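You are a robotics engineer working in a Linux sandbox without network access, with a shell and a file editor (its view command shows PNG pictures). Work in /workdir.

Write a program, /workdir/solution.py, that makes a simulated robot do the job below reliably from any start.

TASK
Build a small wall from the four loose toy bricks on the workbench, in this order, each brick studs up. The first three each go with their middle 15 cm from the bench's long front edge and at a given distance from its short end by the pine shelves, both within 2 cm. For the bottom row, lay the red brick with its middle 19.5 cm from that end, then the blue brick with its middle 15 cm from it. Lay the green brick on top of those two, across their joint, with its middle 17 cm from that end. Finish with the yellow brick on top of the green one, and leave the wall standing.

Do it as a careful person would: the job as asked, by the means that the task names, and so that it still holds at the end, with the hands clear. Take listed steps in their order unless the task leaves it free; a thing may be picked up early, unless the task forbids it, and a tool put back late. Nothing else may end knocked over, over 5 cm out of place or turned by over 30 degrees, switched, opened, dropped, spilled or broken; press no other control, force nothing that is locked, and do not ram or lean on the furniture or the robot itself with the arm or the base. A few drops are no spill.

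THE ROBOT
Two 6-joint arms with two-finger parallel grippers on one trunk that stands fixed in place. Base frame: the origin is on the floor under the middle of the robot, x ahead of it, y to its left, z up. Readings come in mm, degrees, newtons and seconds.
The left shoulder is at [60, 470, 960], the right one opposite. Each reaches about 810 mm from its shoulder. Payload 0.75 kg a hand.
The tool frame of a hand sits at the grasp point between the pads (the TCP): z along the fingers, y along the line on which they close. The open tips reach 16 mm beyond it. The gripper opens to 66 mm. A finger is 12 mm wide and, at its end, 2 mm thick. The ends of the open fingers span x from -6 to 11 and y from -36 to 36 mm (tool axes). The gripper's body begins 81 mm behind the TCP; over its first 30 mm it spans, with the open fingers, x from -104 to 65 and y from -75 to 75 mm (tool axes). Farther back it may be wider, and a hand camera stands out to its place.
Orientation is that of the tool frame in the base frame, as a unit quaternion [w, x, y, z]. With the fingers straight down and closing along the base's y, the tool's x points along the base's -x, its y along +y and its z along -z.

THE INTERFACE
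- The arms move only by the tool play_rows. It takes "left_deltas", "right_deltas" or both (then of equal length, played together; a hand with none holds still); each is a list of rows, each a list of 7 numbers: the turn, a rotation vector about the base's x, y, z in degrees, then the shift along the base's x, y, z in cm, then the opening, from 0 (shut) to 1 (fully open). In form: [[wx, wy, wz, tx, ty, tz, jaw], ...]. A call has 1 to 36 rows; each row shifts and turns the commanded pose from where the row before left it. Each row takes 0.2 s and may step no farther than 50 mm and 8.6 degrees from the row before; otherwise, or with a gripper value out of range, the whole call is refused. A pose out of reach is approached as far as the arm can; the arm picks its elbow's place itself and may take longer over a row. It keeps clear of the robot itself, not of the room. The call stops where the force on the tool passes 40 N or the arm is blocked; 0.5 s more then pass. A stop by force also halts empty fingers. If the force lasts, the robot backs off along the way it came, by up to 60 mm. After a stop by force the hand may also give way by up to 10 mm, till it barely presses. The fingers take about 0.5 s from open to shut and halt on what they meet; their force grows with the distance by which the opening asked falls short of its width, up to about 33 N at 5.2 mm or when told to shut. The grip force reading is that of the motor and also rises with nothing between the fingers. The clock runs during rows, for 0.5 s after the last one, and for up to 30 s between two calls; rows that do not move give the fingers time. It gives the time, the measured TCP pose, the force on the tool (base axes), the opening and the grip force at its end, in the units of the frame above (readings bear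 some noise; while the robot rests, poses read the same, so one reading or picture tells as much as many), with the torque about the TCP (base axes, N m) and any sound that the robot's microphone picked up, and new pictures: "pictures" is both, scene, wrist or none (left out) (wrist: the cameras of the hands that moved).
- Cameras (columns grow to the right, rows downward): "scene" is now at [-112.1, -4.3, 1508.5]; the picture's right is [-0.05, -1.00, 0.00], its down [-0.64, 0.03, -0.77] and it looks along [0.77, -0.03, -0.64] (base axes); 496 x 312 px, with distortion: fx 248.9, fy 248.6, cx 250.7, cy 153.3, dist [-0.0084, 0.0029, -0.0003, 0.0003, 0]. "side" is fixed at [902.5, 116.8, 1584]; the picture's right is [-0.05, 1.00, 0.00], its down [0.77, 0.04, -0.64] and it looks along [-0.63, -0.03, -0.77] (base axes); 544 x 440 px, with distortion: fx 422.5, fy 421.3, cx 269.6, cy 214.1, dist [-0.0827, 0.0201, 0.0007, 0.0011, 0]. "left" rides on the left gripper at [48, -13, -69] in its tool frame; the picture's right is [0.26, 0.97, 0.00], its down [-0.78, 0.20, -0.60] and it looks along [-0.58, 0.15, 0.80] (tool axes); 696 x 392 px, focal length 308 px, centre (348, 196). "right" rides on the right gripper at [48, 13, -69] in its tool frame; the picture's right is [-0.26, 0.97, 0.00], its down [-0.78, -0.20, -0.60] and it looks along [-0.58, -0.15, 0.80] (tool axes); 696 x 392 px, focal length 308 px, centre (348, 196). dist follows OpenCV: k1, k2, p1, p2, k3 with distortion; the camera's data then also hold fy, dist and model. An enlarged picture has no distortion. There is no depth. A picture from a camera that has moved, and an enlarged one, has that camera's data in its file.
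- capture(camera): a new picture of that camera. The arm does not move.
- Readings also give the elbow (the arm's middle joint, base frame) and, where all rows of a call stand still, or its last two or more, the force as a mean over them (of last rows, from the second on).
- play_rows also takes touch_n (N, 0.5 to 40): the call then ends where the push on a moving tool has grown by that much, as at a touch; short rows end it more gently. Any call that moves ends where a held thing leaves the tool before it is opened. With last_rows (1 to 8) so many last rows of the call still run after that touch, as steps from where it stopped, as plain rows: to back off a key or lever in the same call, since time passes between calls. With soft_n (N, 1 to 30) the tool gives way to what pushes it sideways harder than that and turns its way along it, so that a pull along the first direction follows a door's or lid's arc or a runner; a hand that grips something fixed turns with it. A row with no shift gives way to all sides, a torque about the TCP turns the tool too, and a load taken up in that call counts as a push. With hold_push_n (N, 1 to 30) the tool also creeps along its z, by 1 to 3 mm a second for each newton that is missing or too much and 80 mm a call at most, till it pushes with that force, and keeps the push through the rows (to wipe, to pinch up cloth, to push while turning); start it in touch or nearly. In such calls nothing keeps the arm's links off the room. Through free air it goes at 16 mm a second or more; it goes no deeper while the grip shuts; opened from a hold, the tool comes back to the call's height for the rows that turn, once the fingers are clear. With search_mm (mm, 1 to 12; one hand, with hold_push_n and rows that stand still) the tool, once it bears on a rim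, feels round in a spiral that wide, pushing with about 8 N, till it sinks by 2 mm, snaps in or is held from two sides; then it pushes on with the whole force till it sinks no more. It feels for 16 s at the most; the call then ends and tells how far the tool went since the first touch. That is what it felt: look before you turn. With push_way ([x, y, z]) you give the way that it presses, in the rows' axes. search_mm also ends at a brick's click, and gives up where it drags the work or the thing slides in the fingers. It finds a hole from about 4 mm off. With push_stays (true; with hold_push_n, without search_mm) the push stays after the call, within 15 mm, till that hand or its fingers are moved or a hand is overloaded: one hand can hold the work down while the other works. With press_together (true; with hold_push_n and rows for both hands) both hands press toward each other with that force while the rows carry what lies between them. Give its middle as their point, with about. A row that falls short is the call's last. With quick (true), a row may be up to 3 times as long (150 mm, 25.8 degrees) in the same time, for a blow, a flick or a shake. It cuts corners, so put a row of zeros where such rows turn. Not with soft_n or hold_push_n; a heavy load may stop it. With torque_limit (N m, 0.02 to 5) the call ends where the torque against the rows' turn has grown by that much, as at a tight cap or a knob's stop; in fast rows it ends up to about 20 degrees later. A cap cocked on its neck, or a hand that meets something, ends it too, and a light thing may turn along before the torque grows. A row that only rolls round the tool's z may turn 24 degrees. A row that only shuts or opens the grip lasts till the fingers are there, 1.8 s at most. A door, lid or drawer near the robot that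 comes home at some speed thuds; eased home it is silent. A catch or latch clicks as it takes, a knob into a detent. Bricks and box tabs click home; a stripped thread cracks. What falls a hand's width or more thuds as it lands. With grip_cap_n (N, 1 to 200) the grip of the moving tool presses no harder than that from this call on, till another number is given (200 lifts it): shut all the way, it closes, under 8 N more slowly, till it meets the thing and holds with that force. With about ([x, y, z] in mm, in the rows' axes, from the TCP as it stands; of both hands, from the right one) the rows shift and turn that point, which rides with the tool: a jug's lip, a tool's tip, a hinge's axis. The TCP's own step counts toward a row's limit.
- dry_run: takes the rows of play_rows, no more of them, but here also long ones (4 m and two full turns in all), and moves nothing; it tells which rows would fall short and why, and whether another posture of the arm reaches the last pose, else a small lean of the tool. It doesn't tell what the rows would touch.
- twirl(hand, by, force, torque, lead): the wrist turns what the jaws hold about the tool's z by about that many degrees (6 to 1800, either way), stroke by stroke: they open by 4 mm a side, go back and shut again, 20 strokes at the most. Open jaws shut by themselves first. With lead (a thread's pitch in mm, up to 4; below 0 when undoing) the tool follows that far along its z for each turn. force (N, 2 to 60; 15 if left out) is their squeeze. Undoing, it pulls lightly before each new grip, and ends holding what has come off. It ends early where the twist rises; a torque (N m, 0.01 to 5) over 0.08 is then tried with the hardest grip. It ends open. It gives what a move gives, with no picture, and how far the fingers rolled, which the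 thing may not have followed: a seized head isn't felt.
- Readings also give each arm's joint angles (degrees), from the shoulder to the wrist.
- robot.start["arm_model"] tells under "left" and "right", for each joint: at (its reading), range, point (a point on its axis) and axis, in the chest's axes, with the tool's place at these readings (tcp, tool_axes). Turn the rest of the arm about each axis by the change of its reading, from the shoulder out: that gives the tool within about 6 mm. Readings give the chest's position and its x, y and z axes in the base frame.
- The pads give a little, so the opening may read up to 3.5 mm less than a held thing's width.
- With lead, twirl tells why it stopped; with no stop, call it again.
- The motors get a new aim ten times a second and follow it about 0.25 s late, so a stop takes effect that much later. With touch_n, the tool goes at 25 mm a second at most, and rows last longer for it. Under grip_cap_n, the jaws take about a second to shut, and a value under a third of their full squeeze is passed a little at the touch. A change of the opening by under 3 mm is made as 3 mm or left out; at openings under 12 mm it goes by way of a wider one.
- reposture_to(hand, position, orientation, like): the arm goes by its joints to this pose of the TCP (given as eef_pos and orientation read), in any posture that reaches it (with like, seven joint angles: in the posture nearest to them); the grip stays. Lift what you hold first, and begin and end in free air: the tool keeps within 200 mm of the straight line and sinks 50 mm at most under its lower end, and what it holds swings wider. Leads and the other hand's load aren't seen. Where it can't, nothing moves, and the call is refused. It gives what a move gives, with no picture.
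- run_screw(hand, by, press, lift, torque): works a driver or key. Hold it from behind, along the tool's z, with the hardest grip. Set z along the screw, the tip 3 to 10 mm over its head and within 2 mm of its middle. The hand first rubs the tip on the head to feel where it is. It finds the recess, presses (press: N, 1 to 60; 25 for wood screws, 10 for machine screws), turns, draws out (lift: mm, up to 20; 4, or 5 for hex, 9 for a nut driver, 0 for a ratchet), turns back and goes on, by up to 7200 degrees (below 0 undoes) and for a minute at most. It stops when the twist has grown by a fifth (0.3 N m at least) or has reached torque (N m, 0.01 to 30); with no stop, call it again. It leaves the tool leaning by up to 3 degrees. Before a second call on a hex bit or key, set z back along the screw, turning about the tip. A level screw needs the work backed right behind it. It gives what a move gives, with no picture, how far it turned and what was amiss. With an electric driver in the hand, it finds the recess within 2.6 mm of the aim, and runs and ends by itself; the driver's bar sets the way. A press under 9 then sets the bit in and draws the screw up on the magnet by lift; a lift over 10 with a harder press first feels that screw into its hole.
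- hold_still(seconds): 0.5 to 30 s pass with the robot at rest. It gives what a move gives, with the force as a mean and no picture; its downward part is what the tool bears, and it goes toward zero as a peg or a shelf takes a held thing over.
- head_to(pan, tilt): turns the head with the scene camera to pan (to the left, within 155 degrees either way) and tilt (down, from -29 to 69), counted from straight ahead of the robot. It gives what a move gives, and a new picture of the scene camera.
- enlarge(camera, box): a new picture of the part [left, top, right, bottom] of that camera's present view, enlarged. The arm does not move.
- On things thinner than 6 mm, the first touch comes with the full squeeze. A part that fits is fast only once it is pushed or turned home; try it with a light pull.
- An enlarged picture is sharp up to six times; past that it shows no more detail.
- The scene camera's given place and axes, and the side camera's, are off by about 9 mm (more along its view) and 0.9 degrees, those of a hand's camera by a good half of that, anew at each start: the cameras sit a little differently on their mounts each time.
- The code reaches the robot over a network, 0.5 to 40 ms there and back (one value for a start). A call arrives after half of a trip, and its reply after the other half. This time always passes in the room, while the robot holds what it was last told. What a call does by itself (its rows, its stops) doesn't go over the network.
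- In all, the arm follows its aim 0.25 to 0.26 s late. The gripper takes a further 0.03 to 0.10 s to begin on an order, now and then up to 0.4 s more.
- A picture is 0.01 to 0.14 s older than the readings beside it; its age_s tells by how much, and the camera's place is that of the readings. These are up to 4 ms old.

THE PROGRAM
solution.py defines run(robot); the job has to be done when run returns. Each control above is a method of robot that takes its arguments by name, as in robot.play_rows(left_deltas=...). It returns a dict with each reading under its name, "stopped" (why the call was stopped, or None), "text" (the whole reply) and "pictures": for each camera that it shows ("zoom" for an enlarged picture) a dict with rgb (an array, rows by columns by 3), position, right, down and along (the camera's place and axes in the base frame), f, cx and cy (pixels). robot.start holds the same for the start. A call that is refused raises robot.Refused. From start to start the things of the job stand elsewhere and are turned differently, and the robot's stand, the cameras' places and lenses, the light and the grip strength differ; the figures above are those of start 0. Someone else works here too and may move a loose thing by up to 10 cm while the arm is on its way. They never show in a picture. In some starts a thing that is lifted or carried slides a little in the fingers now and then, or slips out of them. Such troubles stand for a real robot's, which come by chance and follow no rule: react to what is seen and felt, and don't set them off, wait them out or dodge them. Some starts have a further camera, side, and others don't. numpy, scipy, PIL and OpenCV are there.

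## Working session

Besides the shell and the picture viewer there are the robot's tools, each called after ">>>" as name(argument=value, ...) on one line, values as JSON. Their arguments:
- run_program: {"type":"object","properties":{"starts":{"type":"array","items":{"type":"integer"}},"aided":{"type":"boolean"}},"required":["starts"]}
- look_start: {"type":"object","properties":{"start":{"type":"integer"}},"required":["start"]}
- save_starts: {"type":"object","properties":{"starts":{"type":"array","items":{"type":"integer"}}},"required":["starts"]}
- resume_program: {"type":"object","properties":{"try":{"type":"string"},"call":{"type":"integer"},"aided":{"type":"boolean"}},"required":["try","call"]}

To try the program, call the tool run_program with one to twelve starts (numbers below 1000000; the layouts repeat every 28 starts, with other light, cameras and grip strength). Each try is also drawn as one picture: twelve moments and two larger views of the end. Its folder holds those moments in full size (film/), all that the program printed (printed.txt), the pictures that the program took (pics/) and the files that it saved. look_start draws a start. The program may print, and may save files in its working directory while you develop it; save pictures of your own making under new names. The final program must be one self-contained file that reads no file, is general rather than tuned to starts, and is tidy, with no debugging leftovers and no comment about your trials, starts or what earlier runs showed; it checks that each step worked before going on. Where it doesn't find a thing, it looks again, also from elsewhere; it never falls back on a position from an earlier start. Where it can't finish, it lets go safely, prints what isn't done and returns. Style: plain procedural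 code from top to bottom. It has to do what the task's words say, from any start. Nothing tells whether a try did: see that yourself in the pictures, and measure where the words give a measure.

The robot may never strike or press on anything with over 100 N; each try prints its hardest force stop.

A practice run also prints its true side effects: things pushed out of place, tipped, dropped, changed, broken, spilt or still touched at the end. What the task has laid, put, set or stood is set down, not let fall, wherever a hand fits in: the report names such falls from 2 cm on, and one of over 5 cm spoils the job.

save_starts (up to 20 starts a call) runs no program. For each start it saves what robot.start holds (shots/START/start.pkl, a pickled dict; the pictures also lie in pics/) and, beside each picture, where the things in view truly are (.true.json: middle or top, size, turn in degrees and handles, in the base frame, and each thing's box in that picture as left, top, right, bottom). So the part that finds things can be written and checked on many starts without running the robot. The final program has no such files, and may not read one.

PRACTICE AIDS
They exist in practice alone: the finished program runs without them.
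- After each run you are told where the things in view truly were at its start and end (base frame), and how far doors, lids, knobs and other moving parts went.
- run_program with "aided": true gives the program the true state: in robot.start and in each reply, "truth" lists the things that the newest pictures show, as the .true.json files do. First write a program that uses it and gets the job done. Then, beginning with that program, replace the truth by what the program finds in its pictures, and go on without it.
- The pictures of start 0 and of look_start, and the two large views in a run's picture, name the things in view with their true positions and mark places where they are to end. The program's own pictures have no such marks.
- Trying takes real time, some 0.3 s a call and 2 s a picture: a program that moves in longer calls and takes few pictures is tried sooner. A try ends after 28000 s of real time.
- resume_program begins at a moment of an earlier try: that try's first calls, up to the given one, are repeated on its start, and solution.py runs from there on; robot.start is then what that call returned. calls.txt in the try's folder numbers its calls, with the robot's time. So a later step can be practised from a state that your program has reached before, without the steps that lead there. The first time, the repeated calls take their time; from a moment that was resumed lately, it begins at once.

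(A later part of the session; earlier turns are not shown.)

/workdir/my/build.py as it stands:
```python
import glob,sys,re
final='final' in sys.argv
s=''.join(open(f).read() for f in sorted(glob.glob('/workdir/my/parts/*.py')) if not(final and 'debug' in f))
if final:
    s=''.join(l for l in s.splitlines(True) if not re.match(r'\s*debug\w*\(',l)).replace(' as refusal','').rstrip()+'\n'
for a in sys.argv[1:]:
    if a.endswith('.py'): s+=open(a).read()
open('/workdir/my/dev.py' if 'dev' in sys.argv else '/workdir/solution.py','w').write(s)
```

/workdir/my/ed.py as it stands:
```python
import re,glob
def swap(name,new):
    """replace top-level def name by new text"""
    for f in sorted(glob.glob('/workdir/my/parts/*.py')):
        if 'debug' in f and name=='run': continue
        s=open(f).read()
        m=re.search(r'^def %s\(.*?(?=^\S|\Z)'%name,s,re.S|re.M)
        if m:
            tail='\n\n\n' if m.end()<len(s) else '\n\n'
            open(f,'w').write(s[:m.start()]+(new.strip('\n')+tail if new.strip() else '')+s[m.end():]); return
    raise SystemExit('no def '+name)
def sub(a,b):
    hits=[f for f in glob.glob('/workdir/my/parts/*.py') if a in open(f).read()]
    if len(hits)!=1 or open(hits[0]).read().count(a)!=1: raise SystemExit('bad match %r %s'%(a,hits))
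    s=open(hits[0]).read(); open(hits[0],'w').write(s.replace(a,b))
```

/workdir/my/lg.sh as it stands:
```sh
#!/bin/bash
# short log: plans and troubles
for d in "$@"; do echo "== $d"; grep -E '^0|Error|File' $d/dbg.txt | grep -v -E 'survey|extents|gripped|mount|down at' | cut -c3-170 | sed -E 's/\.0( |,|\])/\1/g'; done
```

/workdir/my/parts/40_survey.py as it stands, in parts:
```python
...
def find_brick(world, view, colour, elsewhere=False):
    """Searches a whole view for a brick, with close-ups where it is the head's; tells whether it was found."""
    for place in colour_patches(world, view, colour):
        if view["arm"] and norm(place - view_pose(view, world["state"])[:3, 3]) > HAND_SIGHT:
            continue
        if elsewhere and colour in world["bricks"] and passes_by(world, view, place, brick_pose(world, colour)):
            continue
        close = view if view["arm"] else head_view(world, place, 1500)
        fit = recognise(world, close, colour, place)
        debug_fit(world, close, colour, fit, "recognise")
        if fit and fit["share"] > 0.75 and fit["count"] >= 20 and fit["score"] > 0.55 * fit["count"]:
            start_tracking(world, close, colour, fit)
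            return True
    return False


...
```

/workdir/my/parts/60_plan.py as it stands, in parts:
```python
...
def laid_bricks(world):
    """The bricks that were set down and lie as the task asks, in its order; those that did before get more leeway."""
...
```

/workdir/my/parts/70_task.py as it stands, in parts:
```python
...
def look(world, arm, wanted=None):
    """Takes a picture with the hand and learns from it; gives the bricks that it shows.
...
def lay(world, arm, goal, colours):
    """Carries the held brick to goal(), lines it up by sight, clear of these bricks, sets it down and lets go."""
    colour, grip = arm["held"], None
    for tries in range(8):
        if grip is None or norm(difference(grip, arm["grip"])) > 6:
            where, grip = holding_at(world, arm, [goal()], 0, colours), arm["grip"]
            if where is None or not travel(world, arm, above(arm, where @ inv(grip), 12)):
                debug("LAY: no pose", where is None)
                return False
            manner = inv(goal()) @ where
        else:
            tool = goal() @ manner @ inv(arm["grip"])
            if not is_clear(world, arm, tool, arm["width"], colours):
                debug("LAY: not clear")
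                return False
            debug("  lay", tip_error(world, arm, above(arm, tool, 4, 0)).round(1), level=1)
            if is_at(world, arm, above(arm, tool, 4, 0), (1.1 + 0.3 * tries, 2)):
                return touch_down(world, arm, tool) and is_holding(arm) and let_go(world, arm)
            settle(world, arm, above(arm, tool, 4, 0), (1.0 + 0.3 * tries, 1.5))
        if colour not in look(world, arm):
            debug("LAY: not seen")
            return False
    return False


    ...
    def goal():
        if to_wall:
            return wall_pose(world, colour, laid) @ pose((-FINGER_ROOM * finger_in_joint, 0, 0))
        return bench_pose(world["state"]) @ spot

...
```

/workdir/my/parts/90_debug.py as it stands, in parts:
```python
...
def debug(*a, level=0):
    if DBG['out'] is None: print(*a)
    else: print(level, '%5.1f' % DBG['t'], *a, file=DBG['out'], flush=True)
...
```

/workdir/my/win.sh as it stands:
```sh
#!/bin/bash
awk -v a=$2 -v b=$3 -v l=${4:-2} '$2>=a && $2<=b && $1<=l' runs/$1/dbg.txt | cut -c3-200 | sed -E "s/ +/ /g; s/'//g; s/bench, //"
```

>>> run_program(starts=[98,104,106,100,110,85,94,107])

```text
start 98: the program ran to its end; ended at 333 s after 192 calls; force stops 0; side effects: none; picture: runs/037_start98/film.png
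truly, at the start (base frame, mm): building block middle [686.0, 165.0, 867.0], turned -66.0 degrees; building block middle [402.0, 88.0, 867.0], turned -151.0 degrees; building block middle [640.0, 241.0, 867.0], turned -12.0 degrees; building block middle [449.0, 136.0, 867.0], turned -134.0 degrees; wood screw middle [619.0, -131.0, 898.0], slid to 0.0 (shut 0.0, open 15.0); batten with a screw middle [619.0, -131.0, 877.0], turned -135.0 degrees; orange-banded battery pack middle [659.0, -23.0, 885.0], turned -135.0 degrees
truly, at the end (base frame, mm): building block middle [581.0, 92.0, 867.0], turned 45.0 degrees; bare front strip of the workbench top [1167.0, 714.0, 860.0], turned -135.0 degrees; building block middle [548.0, 57.0, 867.0], turned -136.0 degrees; building block middle [565.0, 72.0, 881.0], turned 45.0 degrees; building block middle [565.0, 71.0, 895.0], turned -135.0 degrees; wood screw middle [619.0, -131.0, 898.0], slid to 0.0 (shut 0.0, open 15.0); batten with a screw middle [619.0, -131.0, 877.0], turned -135.0 degrees
truly, parts that move: wood screw slides from 0 (shut) to 15 (open) mm: 0 at the start, 0 to 0 on the way, 0 at the end; cordless driver trigger slides from 0 (shut) to 8 (open) mm: -0 at the start, -0 to -0 on the way, -0 at the end; bench drawer marked drivers slides from 0 (shut) to 464 (open) mm: 0 at the start, 0 to 0 on the way, 0 at the end; battery charger drain key slides from 0 (shut) to 3 (open) mm: -0 at the start, -0 to -0 on the way, -0 at the end; battery tester test key slides from 0 (shut) to 3 (open) mm: -0 at the start, -0 to -0 on the way, -0 at the end; cordless driver chuck turns from 0 (shut) to 360 (open) degrees: 0 at the start, 0 to 0 on the way, 0 at the end
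red: row 1, 19.5 cm from the end, 15.2 cm from the front
blue: row 1, 14.7 cm from the end, 15.3 cm from the front
green: row 2, 17.0 cm from the end, 15.4 cm from the front
yellow: row 3, 17.0 cm from the end, 15.5 cm from the front

start 104: the program ran to its end; ended at 337 s after 199 calls; force stops 0; side effects: none; picture: runs/037_start104/film.png
truly, at the start (base frame, mm): building block middle [617.0, 21.0, 867.0], turned -79.0 degrees; building block middle [532.0, -49.0, 867.0], turned 112.0 degrees; building block middle [506.0, 133.0, 867.0], turned 56.0 degrees; building block middle [432.0, 11.0, 867.0], turned -119.0 degrees; wood screw middle [583.0, -166.0, 898.0], slid to 0.0 (shut 0.0, open 15.0); batten with a screw middle [583.0, -166.0, 877.0], turned -135.0 degrees; orange-banded battery pack middle [624.0, -58.0, 885.0], turned -135.0 degrees; cordless driver trigger middle [675.0, -135.0, 885.0], slid to -0.0 (shut 0.0, open 8.0); cordless driver chuck middle [659.0, -211.0, 885.0], turned to 0.0 degrees (shut 0.0, open 360.0); cordless driver middle [674.0, -129.0, 885.0], turned -135.0 degrees
truly, at the end (base frame, mm): building block middle [545.0, 56.0, 867.0], turned -135.0 degrees; bare front strip of the workbench top [1131.0, 679.0, 860.0], turned -135.0 degrees; building block middle [514.0, 24.0, 867.0], turned -135.0 degrees; building block middle [531.0, 38.0, 881.0], turned 45.0 degrees; building block middle [531.0, 38.0, 895.0], turned -135.0 degrees; wood screw middle [583.0, -166.0, 898.0], slid to 0.0 (shut 0.0, open 15.0); batten with a screw middle [583.0, -166.0, 877.0], turned -135.0 degrees
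truly, parts that move: wood screw slides from 0 (shut) to 15 (open) mm: 0 at the start, 0 to 0 on the way, 0 at the end; cordless driver trigger slides from 0 (shut) to 8 (open) mm: -0 at the start, -0 to -0 on the way, -0 at the end; cordless driver chuck turns from 0 (shut) to 360 (open) degrees: 0 at the start, 0 to 0 on the way, 0 at the end; battery charger drain key slides from 0 (shut) to 3 (open) mm: -0 at the start, -0 to -0 on the way, -0 at the end; bench drawer marked drivers slides from 0 (shut) to 464 (open) mm: 0 at the start, 0 to 0 on the way, 0 at the end; battery tester test key slides from 0 (shut) to 3 (open) mm: -0 at the start, -0 to -0 on the way, -0 at the end
red: row 1, 19.5 cm from the end, 15.2 cm from the front
blue: row 1, 15.0 cm from the end, 15.2 cm from the front
green: row 2, 17.2 cm from the end, 15.4 cm from the front
yellow: row 3, 17.2 cm from the end, 15.5 cm from the front

start 106: the program ran to its end; ended at 308 s after 173 calls; force stops 0; side effects: none; picture: runs/037_start106/film.png
truly, at the start (base frame, mm): building block middle [653.0, 0.0, 867.0], turned -146.0 degrees; bare front strip of the workbench top [1202.0, 679.0, 860.0], turned -135.0 degrees; building block middle [576.0, -49.0, 867.0], turned -137.0 degrees; building block middle [650.0, 196.0, 867.0], turned 17.0 degrees; building block middle [520.0, 48.0, 867.0], turned 72.0 degrees; wood screw middle [654.0, -166.0, 898.0], slid to 0.0 (shut 0.0, open 15.0); batten with a screw middle [654.0, -166.0, 877.0], turned -135.0 degrees; orange-banded battery pack middle [695.0, -58.0, 885.0], turned -135.0 degrees; cordless driver chuck middle [730.0, -211.0, 885.0], turned to 0.0 degrees (shut 0.0, open 360.0); cordless driver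 trigger middle [746.0, -135.0, 885.0], slid to -0.0 (shut 0.0, open 8.0); cordless driver middle [744.0, -129.0, 885.0], turned -135.0 degrees
truly, at the end (base frame, mm): building block middle [615.0, 58.0, 867.0], turned -135.0 degrees; bare front strip of the workbench top [1202.0, 679.0, 860.0], turned -135.0 degrees; building block middle [586.0, 23.0, 867.0], turned -135.0 degrees; building block middle [601.0, 39.0, 881.0], turned 45.0 degrees; building block middle [603.0, 40.0, 895.0], turned 45.0 degrees
truly, parts that move: wood screw slides from 0 (shut) to 15 (open) mm: 0 at the start, 0 to 0 on the way, 0 at the end; cordless driver chuck turns from 0 (shut) to 360 (open) degrees: 0 at the start, 0 to 0 on the way, 0 at the end; cordless driver trigger slides from 0 (shut) to 8 (open) mm: -0 at the start, -0 to -0 on the way, -0 at the end; bench drawer marked drivers slides from 0 (shut) to 464 (open) mm: 0 at the start, 0 to 0 on the way, 0 at the end; battery charger drain key slides from 0 (shut) to 3 (open) mm: -0 at the start, -0 to -0 on the way, -0 at the end
red: row 1, 19.7 cm from the end, 15.1 cm from the front
blue: row 1, 15.1 cm from the end, 15.4 cm from the front
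green: row 2, 17.3 cm from the end, 15.4 cm from the front
yellow: row 3, 17.5 cm from the end, 15.4 cm from the front

start 100: the program ran to its end; ended at 258 s after 153 calls; force stops 0; side effects: none; picture: runs/037_start100/film.png
truly, at the start (base frame, mm): building block middle [614.0, 156.0, 867.0], turned 104.0 degrees; bare front strip of the workbench top [1167.0, 643.0, 860.0], turned -135.0 degrees; building block middle [566.0, -115.0, 867.0], turned 150.0 degrees; building block middle [684.0, 135.0, 867.0], turned -89.0 degrees; building block middle [460.0, -40.0, 867.0], turned -132.0 degrees; wood screw middle [619.0, -202.0, 898.0], slid to 0.0 (shut 0.0, open 15.0); batten with a screw middle [619.0, -202.0, 877.0], turned -135.0 degrees; orange-banded battery pack middle [659.0, -94.0, 885.0], turned -135.0 degrees; cordless driver chuck middle [695.0, -246.0, 885.0], turned to 0.0 degrees (shut 0.0, open 360.0); cordless driver trigger middle [711.0, -170.0, 885.0], slid to -0.0 (shut 0.0, open 8.0); cordless driver middle [709.0, -164.0, 885.0], turned -135.0 degrees
truly, at the end (base frame, mm): building block middle [581.0, 15.0, 867.0], turned 45.0 degrees; bare front strip of the workbench top [1167.0, 643.0, 860.0], turned -135.0 degrees; building block middle [551.0, -15.0, 867.0], turned -135.0 degrees; building block middle [567.0, -3.0, 881.0], turned -136.0 degrees; building block middle [567.0, -2.0, 895.0], turned -135.0 degrees; wood screw middle [619.0, -202.0, 898.0], slid to 0.0 (shut 0.0, open 15.0); batten with a screw middle [619.0, -202.0, 877.0], turned -135.0 degrees
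truly, parts that move: wood screw slides from 0 (shut) to 15 (open) mm: 0 at the start, 0 to 0 on the way, 0 at the end; cordless driver chuck turns from 0 (shut) to 360 (open) degrees: 0 at the start, 0 to 0 on the way, 0 at the end; cordless driver trigger slides from 0 (shut) to 8 (open) mm: -0 at the start, -0 to -0 on the way, -0 at the end; bench drawer marked drivers slides from 0 (shut) to 464 (open) mm: 0 at the start, 0 to 0 on the way, 0 at the end; battery charger drain key slides from 0 (shut) to 3 (open) mm: -0 at the start, -0 to -0 on the way, -0 at the end; battery tester test key slides from 0 (shut) to 3 (open) mm: -0 at the start, -0 to -0 on the way, -0 at the end
red: row 1, 19.0 cm from the end, 15.6 cm from the front
blue: row 1, 14.7 cm from the end, 15.6 cm from the front
green: row 2, 16.8 cm from the end, 15.8 cm from the front
yellow: row 3, 16.9 cm from the end, 15.8 cm from the front

start 110: the program ran to its end; ended at 239 s after 143 calls; force stops 0; side effects: none; picture: runs/037_start110/film.png
truly, at the start (base frame, mm): building block middle [610.0, 42.0, 867.0], turned -142.0 degrees; bare front strip of the workbench top [1131.0, 679.0, 860.0], turned -135.0 degrees; building block middle [589.0, -25.0, 867.0], turned -121.0 degrees; building block middle [537.0, 181.0, 867.0], turned -39.0 degrees; building block middle [446.0, 129.0, 867.0], turned -115.0 degrees; wood screw middle [583.0, -166.0, 898.0], slid to 0.0 (shut 0.0, open 15.0); batten with a screw middle [583.0, -166.0, 877.0], turned -135.0 degrees; orange-banded battery pack middle [624.0, -58.0, 885.0], turned -135.0 degrees; cordless driver trigger middle [675.0, -135.0, 885.0], slid to -0.0 (shut 0.0, open 8.0); cordless driver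 chuck middle [659.0, -211.0, 885.0], turned to 0.0 degrees (shut 0.0, open 360.0)
truly, at the end (base frame, mm): building block middle [545.0, 57.0, 867.0], turned -136.0 degrees; bare front strip of the workbench top [1131.0, 679.0, 860.0], turned -135.0 degrees; building block middle [515.0, 24.0, 867.0], turned -135.0 degrees; building block middle [530.0, 40.0, 881.0], turned -135.0 degrees; building block middle [531.0, 40.0, 895.0], turned -135.0 degrees; wood screw middle [583.0, -166.0, 898.0], slid to 0.0 (shut 0.0, open 15.0); batten with a screw middle [583.0, -166.0, 877.0], turned -135.0 degrees; cordless driver chuck middle [659.0, -211.0, 885.0], turned to 0.0 degrees (shut 0.0, open 360.0)
truly, parts that move: wood screw slides from 0 (shut) to 15 (open) mm: 0 at the start, 0 to 0 on the way, 0 at the end; cordless driver trigger slides from 0 (shut) to 8 (open) mm: -0 at the start, -0 to -0 on the way, -0 at the end; cordless driver chuck turns from 0 (shut) to 360 (open) degrees: 0 at the start, 0 to 0 on the way, 0 at the end; bench drawer marked drivers slides from 0 (shut) to 464 (open) mm: 0 at the start, 0 to 0 on the way, 0 at the end; battery charger drain key slides from 0 (shut) to 3 (open) mm: -0 at the start, -0 to -0 on the way, -0 at the end
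red: row 1, 19.6 cm from the end, 15.1 cm from the front
blue: row 1, 15.2 cm from the end, 15.3 cm from the front
green: row 2, 17.3 cm from the end, 15.2 cm from the front
yellow: row 3, 17.4 cm from the end, 15.3 cm from the front

start 85: the program ran to its end; ended at 243 s after 142 calls; force stops 0; side effects: none; picture: runs/037_start85/film.png
truly, at the start (base frame, mm): building block middle [485.0, 187.0, 867.0], turned 16.0 degrees; bare front strip of the workbench top [1131.0, 679.0, 860.0], turned -135.0 degrees; building block middle [386.0, 44.0, 867.0], turned 118.0 degrees; building block middle [531.0, 141.0, 867.0], turned -82.0 degrees; building block middle [481.0, 98.0, 867.0], turned 174.0 degrees; wood screw middle [583.0, -166.0, 898.0], slid to 0.0 (shut 0.0, open 15.0); batten with a screw middle [583.0, -166.0, 877.0], turned -135.0 degrees; orange-banded battery pack middle [624.0, -58.0, 885.0], turned -135.0 degrees; cordless driver chuck middle [659.0, -211.0, 885.0], turned to 0.0 degrees (shut 0.0, open 360.0); cordless driver trigger middle [675.0, -135.0, 885.0], slid to -0.0 (shut 0.0, open 8.0); cordless driver middle [674.0, -129.0, 885.0], turned -135.0 degrees
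truly, at the end (base frame, mm): building block middle [545.0, 54.0, 867.0], turned 45.0 degrees; bare front strip of the workbench top [1131.0, 679.0, 860.0], turned -135.0 degrees; building block middle [514.0, 21.0, 867.0], turned 45.0 degrees; building block middle [531.0, 36.0, 881.0], turned -135.0 degrees; building block middle [530.0, 36.0, 895.0], turned -135.0 degrees; wood screw middle [583.0, -166.0, 898.0], slid to 0.0 (shut 0.0, open 15.0); batten with a screw middle [583.0, -166.0, 877.0], turned -135.0 degrees; cordless driver chuck middle [659.0, -211.0, 885.0], turned to 0.0 degrees (shut 0.0, open 360.0)
truly, parts that move: wood screw slides from 0 (shut) to 15 (open) mm: 0 at the start, 0 to 0 on the way, 0 at the end; cordless driver chuck turns from 0 (shut) to 360 (open) degrees: 0 at the start, 0 to 0 on the way, 0 at the end; cordless driver trigger slides from 0 (shut) to 8 (open) mm: -0 at the start, -0 to -0 on the way, -0 at the end; bench drawer marked drivers slides from 0 (shut) to 464 (open) mm: 0 at the start, 0 to 0 on the way, 0 at the end; battery charger drain key slides from 0 (shut) to 3 (open) mm: -0 at the start, -0 to -0 on the way, -0 at the end
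red: row 1, 19.5 cm from the end, 15.4 cm from the front
blue: row 1, 14.9 cm from the end, 15.4 cm from the front
green: row 2, 17.2 cm from the end, 15.6 cm from the front
yellow: row 3, 17.2 cm from the end, 15.5 cm from the front

start 94: the program ran to its end; ended at 321 s after 191 calls; force stops 0; side effects: none; picture: runs/037_start94/film.png
truly, at the start (base frame, mm): building block middle [537.0, -22.0, 867.0], turned 178.0 degrees; bare front strip of the workbench top [1167.0, 643.0, 860.0], turned -135.0 degrees; building block middle [590.0, -64.0, 867.0], turned -75.0 degrees; building block middle [481.0, 112.0, 867.0], turned -37.0 degrees; building block middle [511.0, 48.0, 867.0], turned -42.0 degrees; wood screw middle [619.0, -202.0, 898.0], slid to 0.0 (shut 0.0, open 15.0); batten with a screw middle [619.0, -202.0, 877.0], turned -135.0 degrees; orange-banded battery pack middle [659.0, -94.0, 885.0], turned -135.0 degrees
truly, at the end (base frame, mm): building block middle [575.0, 24.0, 867.0], turned -135.0 degrees; bare front strip of the workbench top [1167.0, 643.0, 860.0], turned -135.0 degrees; building block middle [547.0, -8.0, 867.0], turned 45.0 degrees; building block middle [561.0, 7.0, 881.0], turned 46.0 degrees; building block middle [562.0, 6.0, 895.0], turned 45.0 degrees; wood screw middle [619.0, -202.0, 898.0], slid to 0.0 (shut 0.0, open 15.0); batten with a screw middle [619.0, -202.0, 877.0], turned -135.0 degrees
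truly, parts that move: wood screw slides from 0 (shut) to 15 (open) mm: 0 at the start, 0 to 0 on the way, 0 at the end; cordless driver trigger slides from 0 (shut) to 8 (open) mm: -0 at the start, -0 to -0 on the way, -0 at the end; cordless driver chuck turns from 0 (shut) to 360 (open) degrees: 0 at the start, 0 to 0 on the way, 0 at the end; bench drawer marked drivers slides from 0 (shut) to 464 (open) mm: 0 at the start, 0 to 0 on the way, 0 at the end; battery charger drain key slides from 0 (shut) to 3 (open) mm: -0 at the start, -0 to -0 on the way, -0 at the end
red: row 1, 19.4 cm from the end, 14.7 cm from the front
blue: row 1, 15.2 cm from the end, 14.9 cm from the front
green: row 2, 17.2 cm from the end, 14.9 cm from the front
yellow: row 3, 17.3 cm from the end, 15.1 cm from the front

start 107: the program ran to its end; ended at 350 s after 200 calls; force stops 0; side effects: none; picture: runs/037_start107/film.png
truly, at the start (base frame, mm): building block middle [566.0, 116.0, 867.0], turned -40.0 degrees; bare front strip of the workbench top [1131.0, 679.0, 860.0], turned -135.0 degrees; building block middle [567.0, -41.0, 867.0], turned -43.0 degrees; building block middle [594.0, 171.0, 867.0], turned 46.0 degrees; building block middle [402.0, 69.0, 867.0], turned -163.0 degrees; wood screw middle [583.0, -166.0, 898.0], slid to 0.0 (shut 0.0, open 15.0); batten with a screw middle [583.0, -166.0, 877.0], turned -135.0 degrees; orange-banded battery pack middle [624.0, -58.0, 885.0], turned -135.0 degrees; cordless driver chuck middle [659.0, -211.0, 885.0], turned to 0.0 degrees (shut 0.0, open 360.0); cordless driver trigger middle [675.0, -135.0, 885.0], slid to -0.0 (shut 0.0, open 8.0); cordless driver middle [674.0, -129.0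, 885.0], turned -135.0 degrees
truly, at the end (base frame, mm): building block middle [546.0, 55.0, 867.0], turned 45.0 degrees; bare front strip of the workbench top [1131.0, 679.0, 860.0], turned -135.0 degrees; building block middle [515.0, 22.0, 867.0], turned -135.0 degrees; building block middle [531.0, 39.0, 881.0], turned 45.0 degrees; building block middle [530.0, 39.0, 895.0], turned -135.0 degrees; wood screw middle [583.0, -166.0, 898.0], slid to 0.0 (shut 0.0, open 15.0); batten with a screw middle [583.0, -166.0, 877.0], turned -135.0 degrees; cordless driver chuck middle [659.0, -211.0, 885.0], turned to 0.0 degrees (shut 0.0, open 360.0)
truly, parts that move: wood screw slides from 0 (shut) to 15 (open) mm: 0 at the start, 0 to 0 on the way, 0 at the end; cordless driver chuck turns from 0 (shut) to 360 (open) degrees: 0 at the start, 0 to 0 on the way, 0 at the end; cordless driver trigger slides from 0 (shut) to 8 (open) mm: -0 at the start, -0 to -0 on the way, -0 at the end; bench drawer marked drivers slides from 0 (shut) to 464 (open) mm: 0 at the start, 0 to 0 on the way, 0 at the end; battery charger drain key slides from 0 (shut) to 3 (open) mm: -0 at the start, -0 to -0 on the way, -0 at the end; battery tester test key slides from 0 (shut) to 3 (open) mm: -0 at the start, -0 to -0 on the way, -0 at the end
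red: row 1, 19.5 cm from the end, 15.4 cm from the front
blue: row 1, 15.0 cm from the end, 15.5 cm from the front
green: row 2, 17.3 cm from the end, 15.3 cm from the front
yellow: row 3, 17.3 cm from the end, 15.4 cm from the front
```

```bash
cd /workdir && my/lg.sh runs/037_* | grep -v "PLAN" | cut -c1-140; grep -h "down at" runs/037_*/dbg.txt | sed -E 's/.*\[(.*)\].*/\1/' | awk '{z=$3; r=z-14*int((z+7)/14); print r}' | sort -n | sed -n '1p;$p'
```

```text
== runs/037_start100
 37.9 REFOUND red [405.6  65.2  -0. ] 0
 37.9 PICK: seen True [-55.   53.5  40.3  -6.4  -0.   -7.6]
 37.9 MOVE FAILED None 65.5
257.7 cpu 66
== runs/037_start104
244.2   pushed [ 0.8  0.7  2.4 -0.2 -0.4 -0. ] [ 20.1 -26.3  -1.7]
337 cpu 100
== runs/037_start106
207   pushed [ 0.5 -0.2  1.3 -0.2 -0.2 -0.1] [ 21.5 -22.2  -3.3]
307.3 cpu 96
== runs/037_start107
150    grip change [ 0.4  0.2 -3.1  0.3 -3.  -0.7] width 19.0
189.6 PICK: seen False [ 0.  0. -0. -0. -0. -0.]
189.6 MOVE FAILED None 66.0
222    grip change [-0.   0.4 -3.7  2.4  0.2  0.4] width 38.9
249.1   pushed [ 0.4  0.4  1.6  0.2 -0.4  0.1] [ 17.1 -21.8  -1.8]
316.4 REFOUND blue [  9.1 113.    3.5] 27
326.8 REFOUND blue [150.  154.4  -0. ] 0
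349.8 cpu 96
== runs/037_start110
 39.5 PICK: seen False [ 1.  -1.6 -1.4 -0.   0.  -0. ]
 39.5 MOVE FAILED None 66.0
136.7   pushed [ 0.4 -0.3  1.  -0.  -0.1  0. ] [ 12.8 -19.   -5.4]
176.4    grip change [-0.2  0.6 -5.3  2.1  0.3  0.1] width 38.7
238.9 cpu 70
== runs/037_start85
147.2   pushed [ 1.8  0.2  0.8 -0.3 -0.2 -0. ] [-1.9  2.9 -6.1]
242.3 cpu 70
== runs/037_start94
216.5    grip change [-0.  -0.4 -2.7 -1.4  0.2  0.7] width 38.7
320.3 cpu 89
== runs/037_start98
 69.2    grip change [ 2.1  0.2  0.2  1.2 -0.3  1.8] width 19.1
187.2   pushed [ 1.1  2.4 -0.6  0.3  0.2  0.4] [ 3.  -5.1  5.7]
332.1 cpu 99
-1.3
2.1
```

```bash
cd /workdir && my/win.sh 037_start107 305 332 2 | cut -c1-150 | grep -v surprise
```

```text
310.4 fit sight red (1.0, 22, 21)
310.4 fit sight blue None
310.4 fit sight green None
310.4 fit sight yellow (1.0, 82, 85)
310.4 view 84 y[103.2 41.6] r[194.8 153.4] b[150.1 154.1] g[173. 153.2]
310.4 pick 20 [ 12. -12.4 -28.2 0.3 0.1 -0.1]
313.7 settle [-0. -0.5 -0.5 -0.2 0.3 -0.3] [-9.2 11.6 2. ]
313.7 fit sight red (1.0, 16, 11)
313.7 fit sight blue None
313.7 fit sight green None
313.7 fit sight yellow (1.0, 75, 101)
313.7 view 85 y[103.2 41.6] r[194.9 153.5] b[150.1 154.1] g[173. 153.2]
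313.7 pick 20 [ 0.1 -0.4 -0.4 -0.1 0.3 -0.3]
313.7 pick 0 [ 9.2 -10. -20.4 -0.1 0.3 -0.3]
316.4 settle [-0.4 0.5 -0.2 -0.1 -0. -0.2] [-10.7 11.4 2.2]
316.4 fit sight red None
316.4 fit sight blue None
316.4 fit sight green None
316.4 fit sight yellow (1.0, 88, 129)
316.4 fit recognise blue (0.82, 27, 15)
316.4 REFOUND blue [ 9.1 113. 3.5] 27
316.4 view 86 y[103.2 41.6] r[194.9 153.5] b[ 9.1 113. ] g[173. 153.2]
316.4 pick 0 [-0.5 0.4 -0.1 -0. 0. -0.2]
319.8 gripped 39.1
321.3 fit held yellow (1.0, 73, 145)
321.3 grip change [ 0.1 -0.7 0.5 0.8 0. -0.1] width 39.1
321.3 fit sight red (1.0, 20, 16)
321.3 fit sight blue None
321.3 fit sight green None
321.3 view 87 r[194.9 153.5] b[ 9.1 112.9] g[173. 153.2]
326.8 fit held yellow (0.99, 71, 141)
326.8 grip change [ 0. 0. 0. -0.4 -0.1 -0. ] width 39.1
326.8 fit sight blue None
326.8 fit sight red (0.98, 57, 57)
326.8 fit sight green (0.98, 44, 53)
326.8 fit recognise blue (1.0, 66, 89)
326.8 REFOUND blue [150. 154.4 -0. ] 0
326.8 view 88 r[194.9 153.6] b[150. 154.4] g[173. 153.3]
326.8 lay [ 6.2 -5. -9.7 0.1 0.3 -0.1]
```

View /workdir/runs/037_start107/v086.jpg

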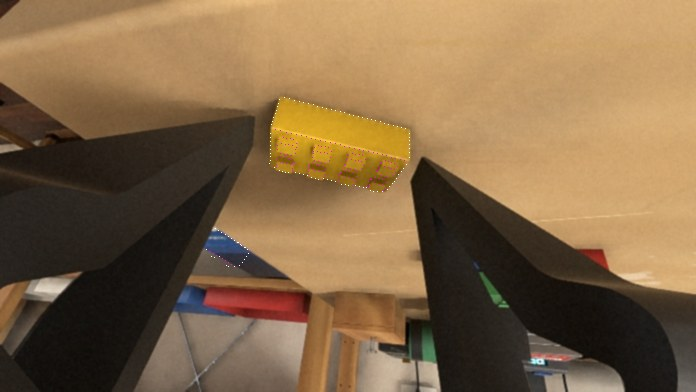

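```bash
cd /workdir && grep -h -B3 "REFOUND" runs/02[158]_*/dbg.txt runs/03*/dbg.txt | grep -E "recognise|REFOUND" | sed -E 's/ +/ /g' | awk '/recognise/{r=$0} /REFOUND/{print r " -> " $0}' | sed -E 's/^2 [0-9.]+ fit recognise//; s/0 [0-9.]+ REFOUND//' | sort -t, -k2 -n | head -50
```

```text
 blue (1.0, 20, 27) ->  blue [72.5 47.7 -0. ] 0
 green (1.0, 22, 29) ->  green [175.3 11.7 -0. ] 0
 red (0.83, 25, 23) ->  blue [ 9.1 113. 3.5] 27
 red (0.83, 25, 23) ->  red [405.6 65.2 -0. ] 0
 yellow (1.0, 25, 36) ->  yellow [83.9 98.2 -0. ] 0
 blue (1.0, 37, 47) ->  blue [ 93. 199.3 0. ] 0
 green (0.86, 38, 49) ->  green [318.8 76.2 -0. ] 0
 green (0.9, 38, 49) ->  green [318.7 75.9 -0. ] 0
 red (0.98, 39, 54) ->  red [246.1 14. -0. ] 0
 blue (1.0, 40, 47) ->  blue [72.5 47. -0. ] 0
 green (0.91, 40, 52) ->  green [317.9 75.2 -0. ] 0
 red (1.0, 40, 48) ->  red [324.7 175.7 0. ] 0
 green (0.93, 41, 54) ->  green [318.8 76.2 -0. ] 0
 green (0.98, 41, 54) ->  green [174.9 7.9 0. ] 0
 red (0.85, 41, 59) ->  red [238.6 241.8 -0. ] 0
 blue (0.91, 43, 46) ->  blue [73.3 46.8 -0. ] 0
 blue (1.0, 44, 60) ->  blue [ 79.8 124.2 0. ] 0
 red (1.0, 45, 59) ->  red [387.8 214.6 -0. ] 0
 blue (0.96, 46, 48) ->  blue [65.1 27.6 -0. ] 0
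 blue (0.96, 48, 50) ->  blue [65.3 27.4 -0. ] 0
 green (0.98, 49, 71) ->  green [343.7 87.9 -0. ] 0
 green (1.0, 49, 74) ->  green [343.8 88.6 -0. ] 0
 green (1.0, 50, 74) ->  green [343.8 88.7 -0. ] 0
 red (0.94, 50, 76) ->  red [363.4 77.2 -0. ] 0
 blue (1.0, 51, 54) ->  blue [ 91.6 197.9 -0. ] 0
 blue (1.0, 51, 55) ->  blue [ 91.8 197.8 0. ] 0
 blue (1.0, 51, 55) ->  blue [ 92.3 197.7 0. ] 0
 red (0.96, 52, 72) ->  red [316.7 89.4 0. ] 0
 blue (1.0, 54, 74) ->  blue [ 80. 123.5 0. ] 0
 yellow (1.0, 54, 64) ->  yellow [66.8 47.2 -0. ] 0
 green (0.79, 56, 67) ->  green [245.9 81. -0. ] 0
 green (0.95, 56, 72) ->  green [344.6 87.8 0. ] 0
 blue (1.0, 59, 59) ->  blue [67.6 27.1 -0. ] 0
 blue (1.0, 66, 89) ->  blue [150. 154.4 -0. ] 0
 green (0.96, 66, 90) ->  green [175.1 8.8 -0. ] 0
 green (0.99, 67, 120) ->  green [220.7 47.6 -0. ] 0
 green (1.0, 68, 69) ->  green [243.8 80.8 0. ] 0
 red (0.92, 68, 110) ->  red [272.1 37.3 0. ] 0
 green (1.0, 70, 71) ->  green [244.7 81.1 0. ] 0
 red (0.99, 73, 118) ->  red [246.5 184.6 0. ] 0
 blue (1.0, 83, 134) ->  blue [109.8 63.3 0. ] 0
 green (0.97, 85, 158) ->  green [216.9 51. 0. ] 0
 blue (1.0, 118, 207) ->  blue [ 38.8 243.5 0. ] 0
```

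```bash
cd /workdir && cat > my/t.py <<'EOF'
import sys; sys.path.insert(0,'/workdir/my')
from ed import *
sub('''    """Searches a whole view for a brick, with close-ups where it is the head's; tells whether it was found."""
''','''    """Searches a whole view for a brick, with close-ups where it is the head's; tells whether it was found."""
    least_score = 0.85 if view["arm"] else 0.55  # a hand's camera also sees coloured things beyond the bench
''')
sub('fit["score"] > 0.55 * fit["count"]','fit["score"] > least_score * fit["count"]')
sub('''        if colour not in look(world, arm):
            debug("LAY: not seen")''','''        if colour not in look(world, arm) or len(laid_bricks(world)) < len(world["laid"]):
            debug("LAY: not seen, or wall", laid_bricks(world))''')
sub('''    """Carries the held brick to goal(), lines it up by sight, clear of these bricks, sets it down and lets go."""
''','''    """Carries the held brick to goal(), lines it up by sight, clear of these bricks, sets it down and lets go.

    Gives up if the brick is no longer seen in the fingers or the wall is no longer as it was."""
''')
EOF
python3 my/t.py && python3 my/build.py final && python3 my/lint.py && python3 my/build.py
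```

```text
keys never read {'green', 'yellow'}
1645 lines
```

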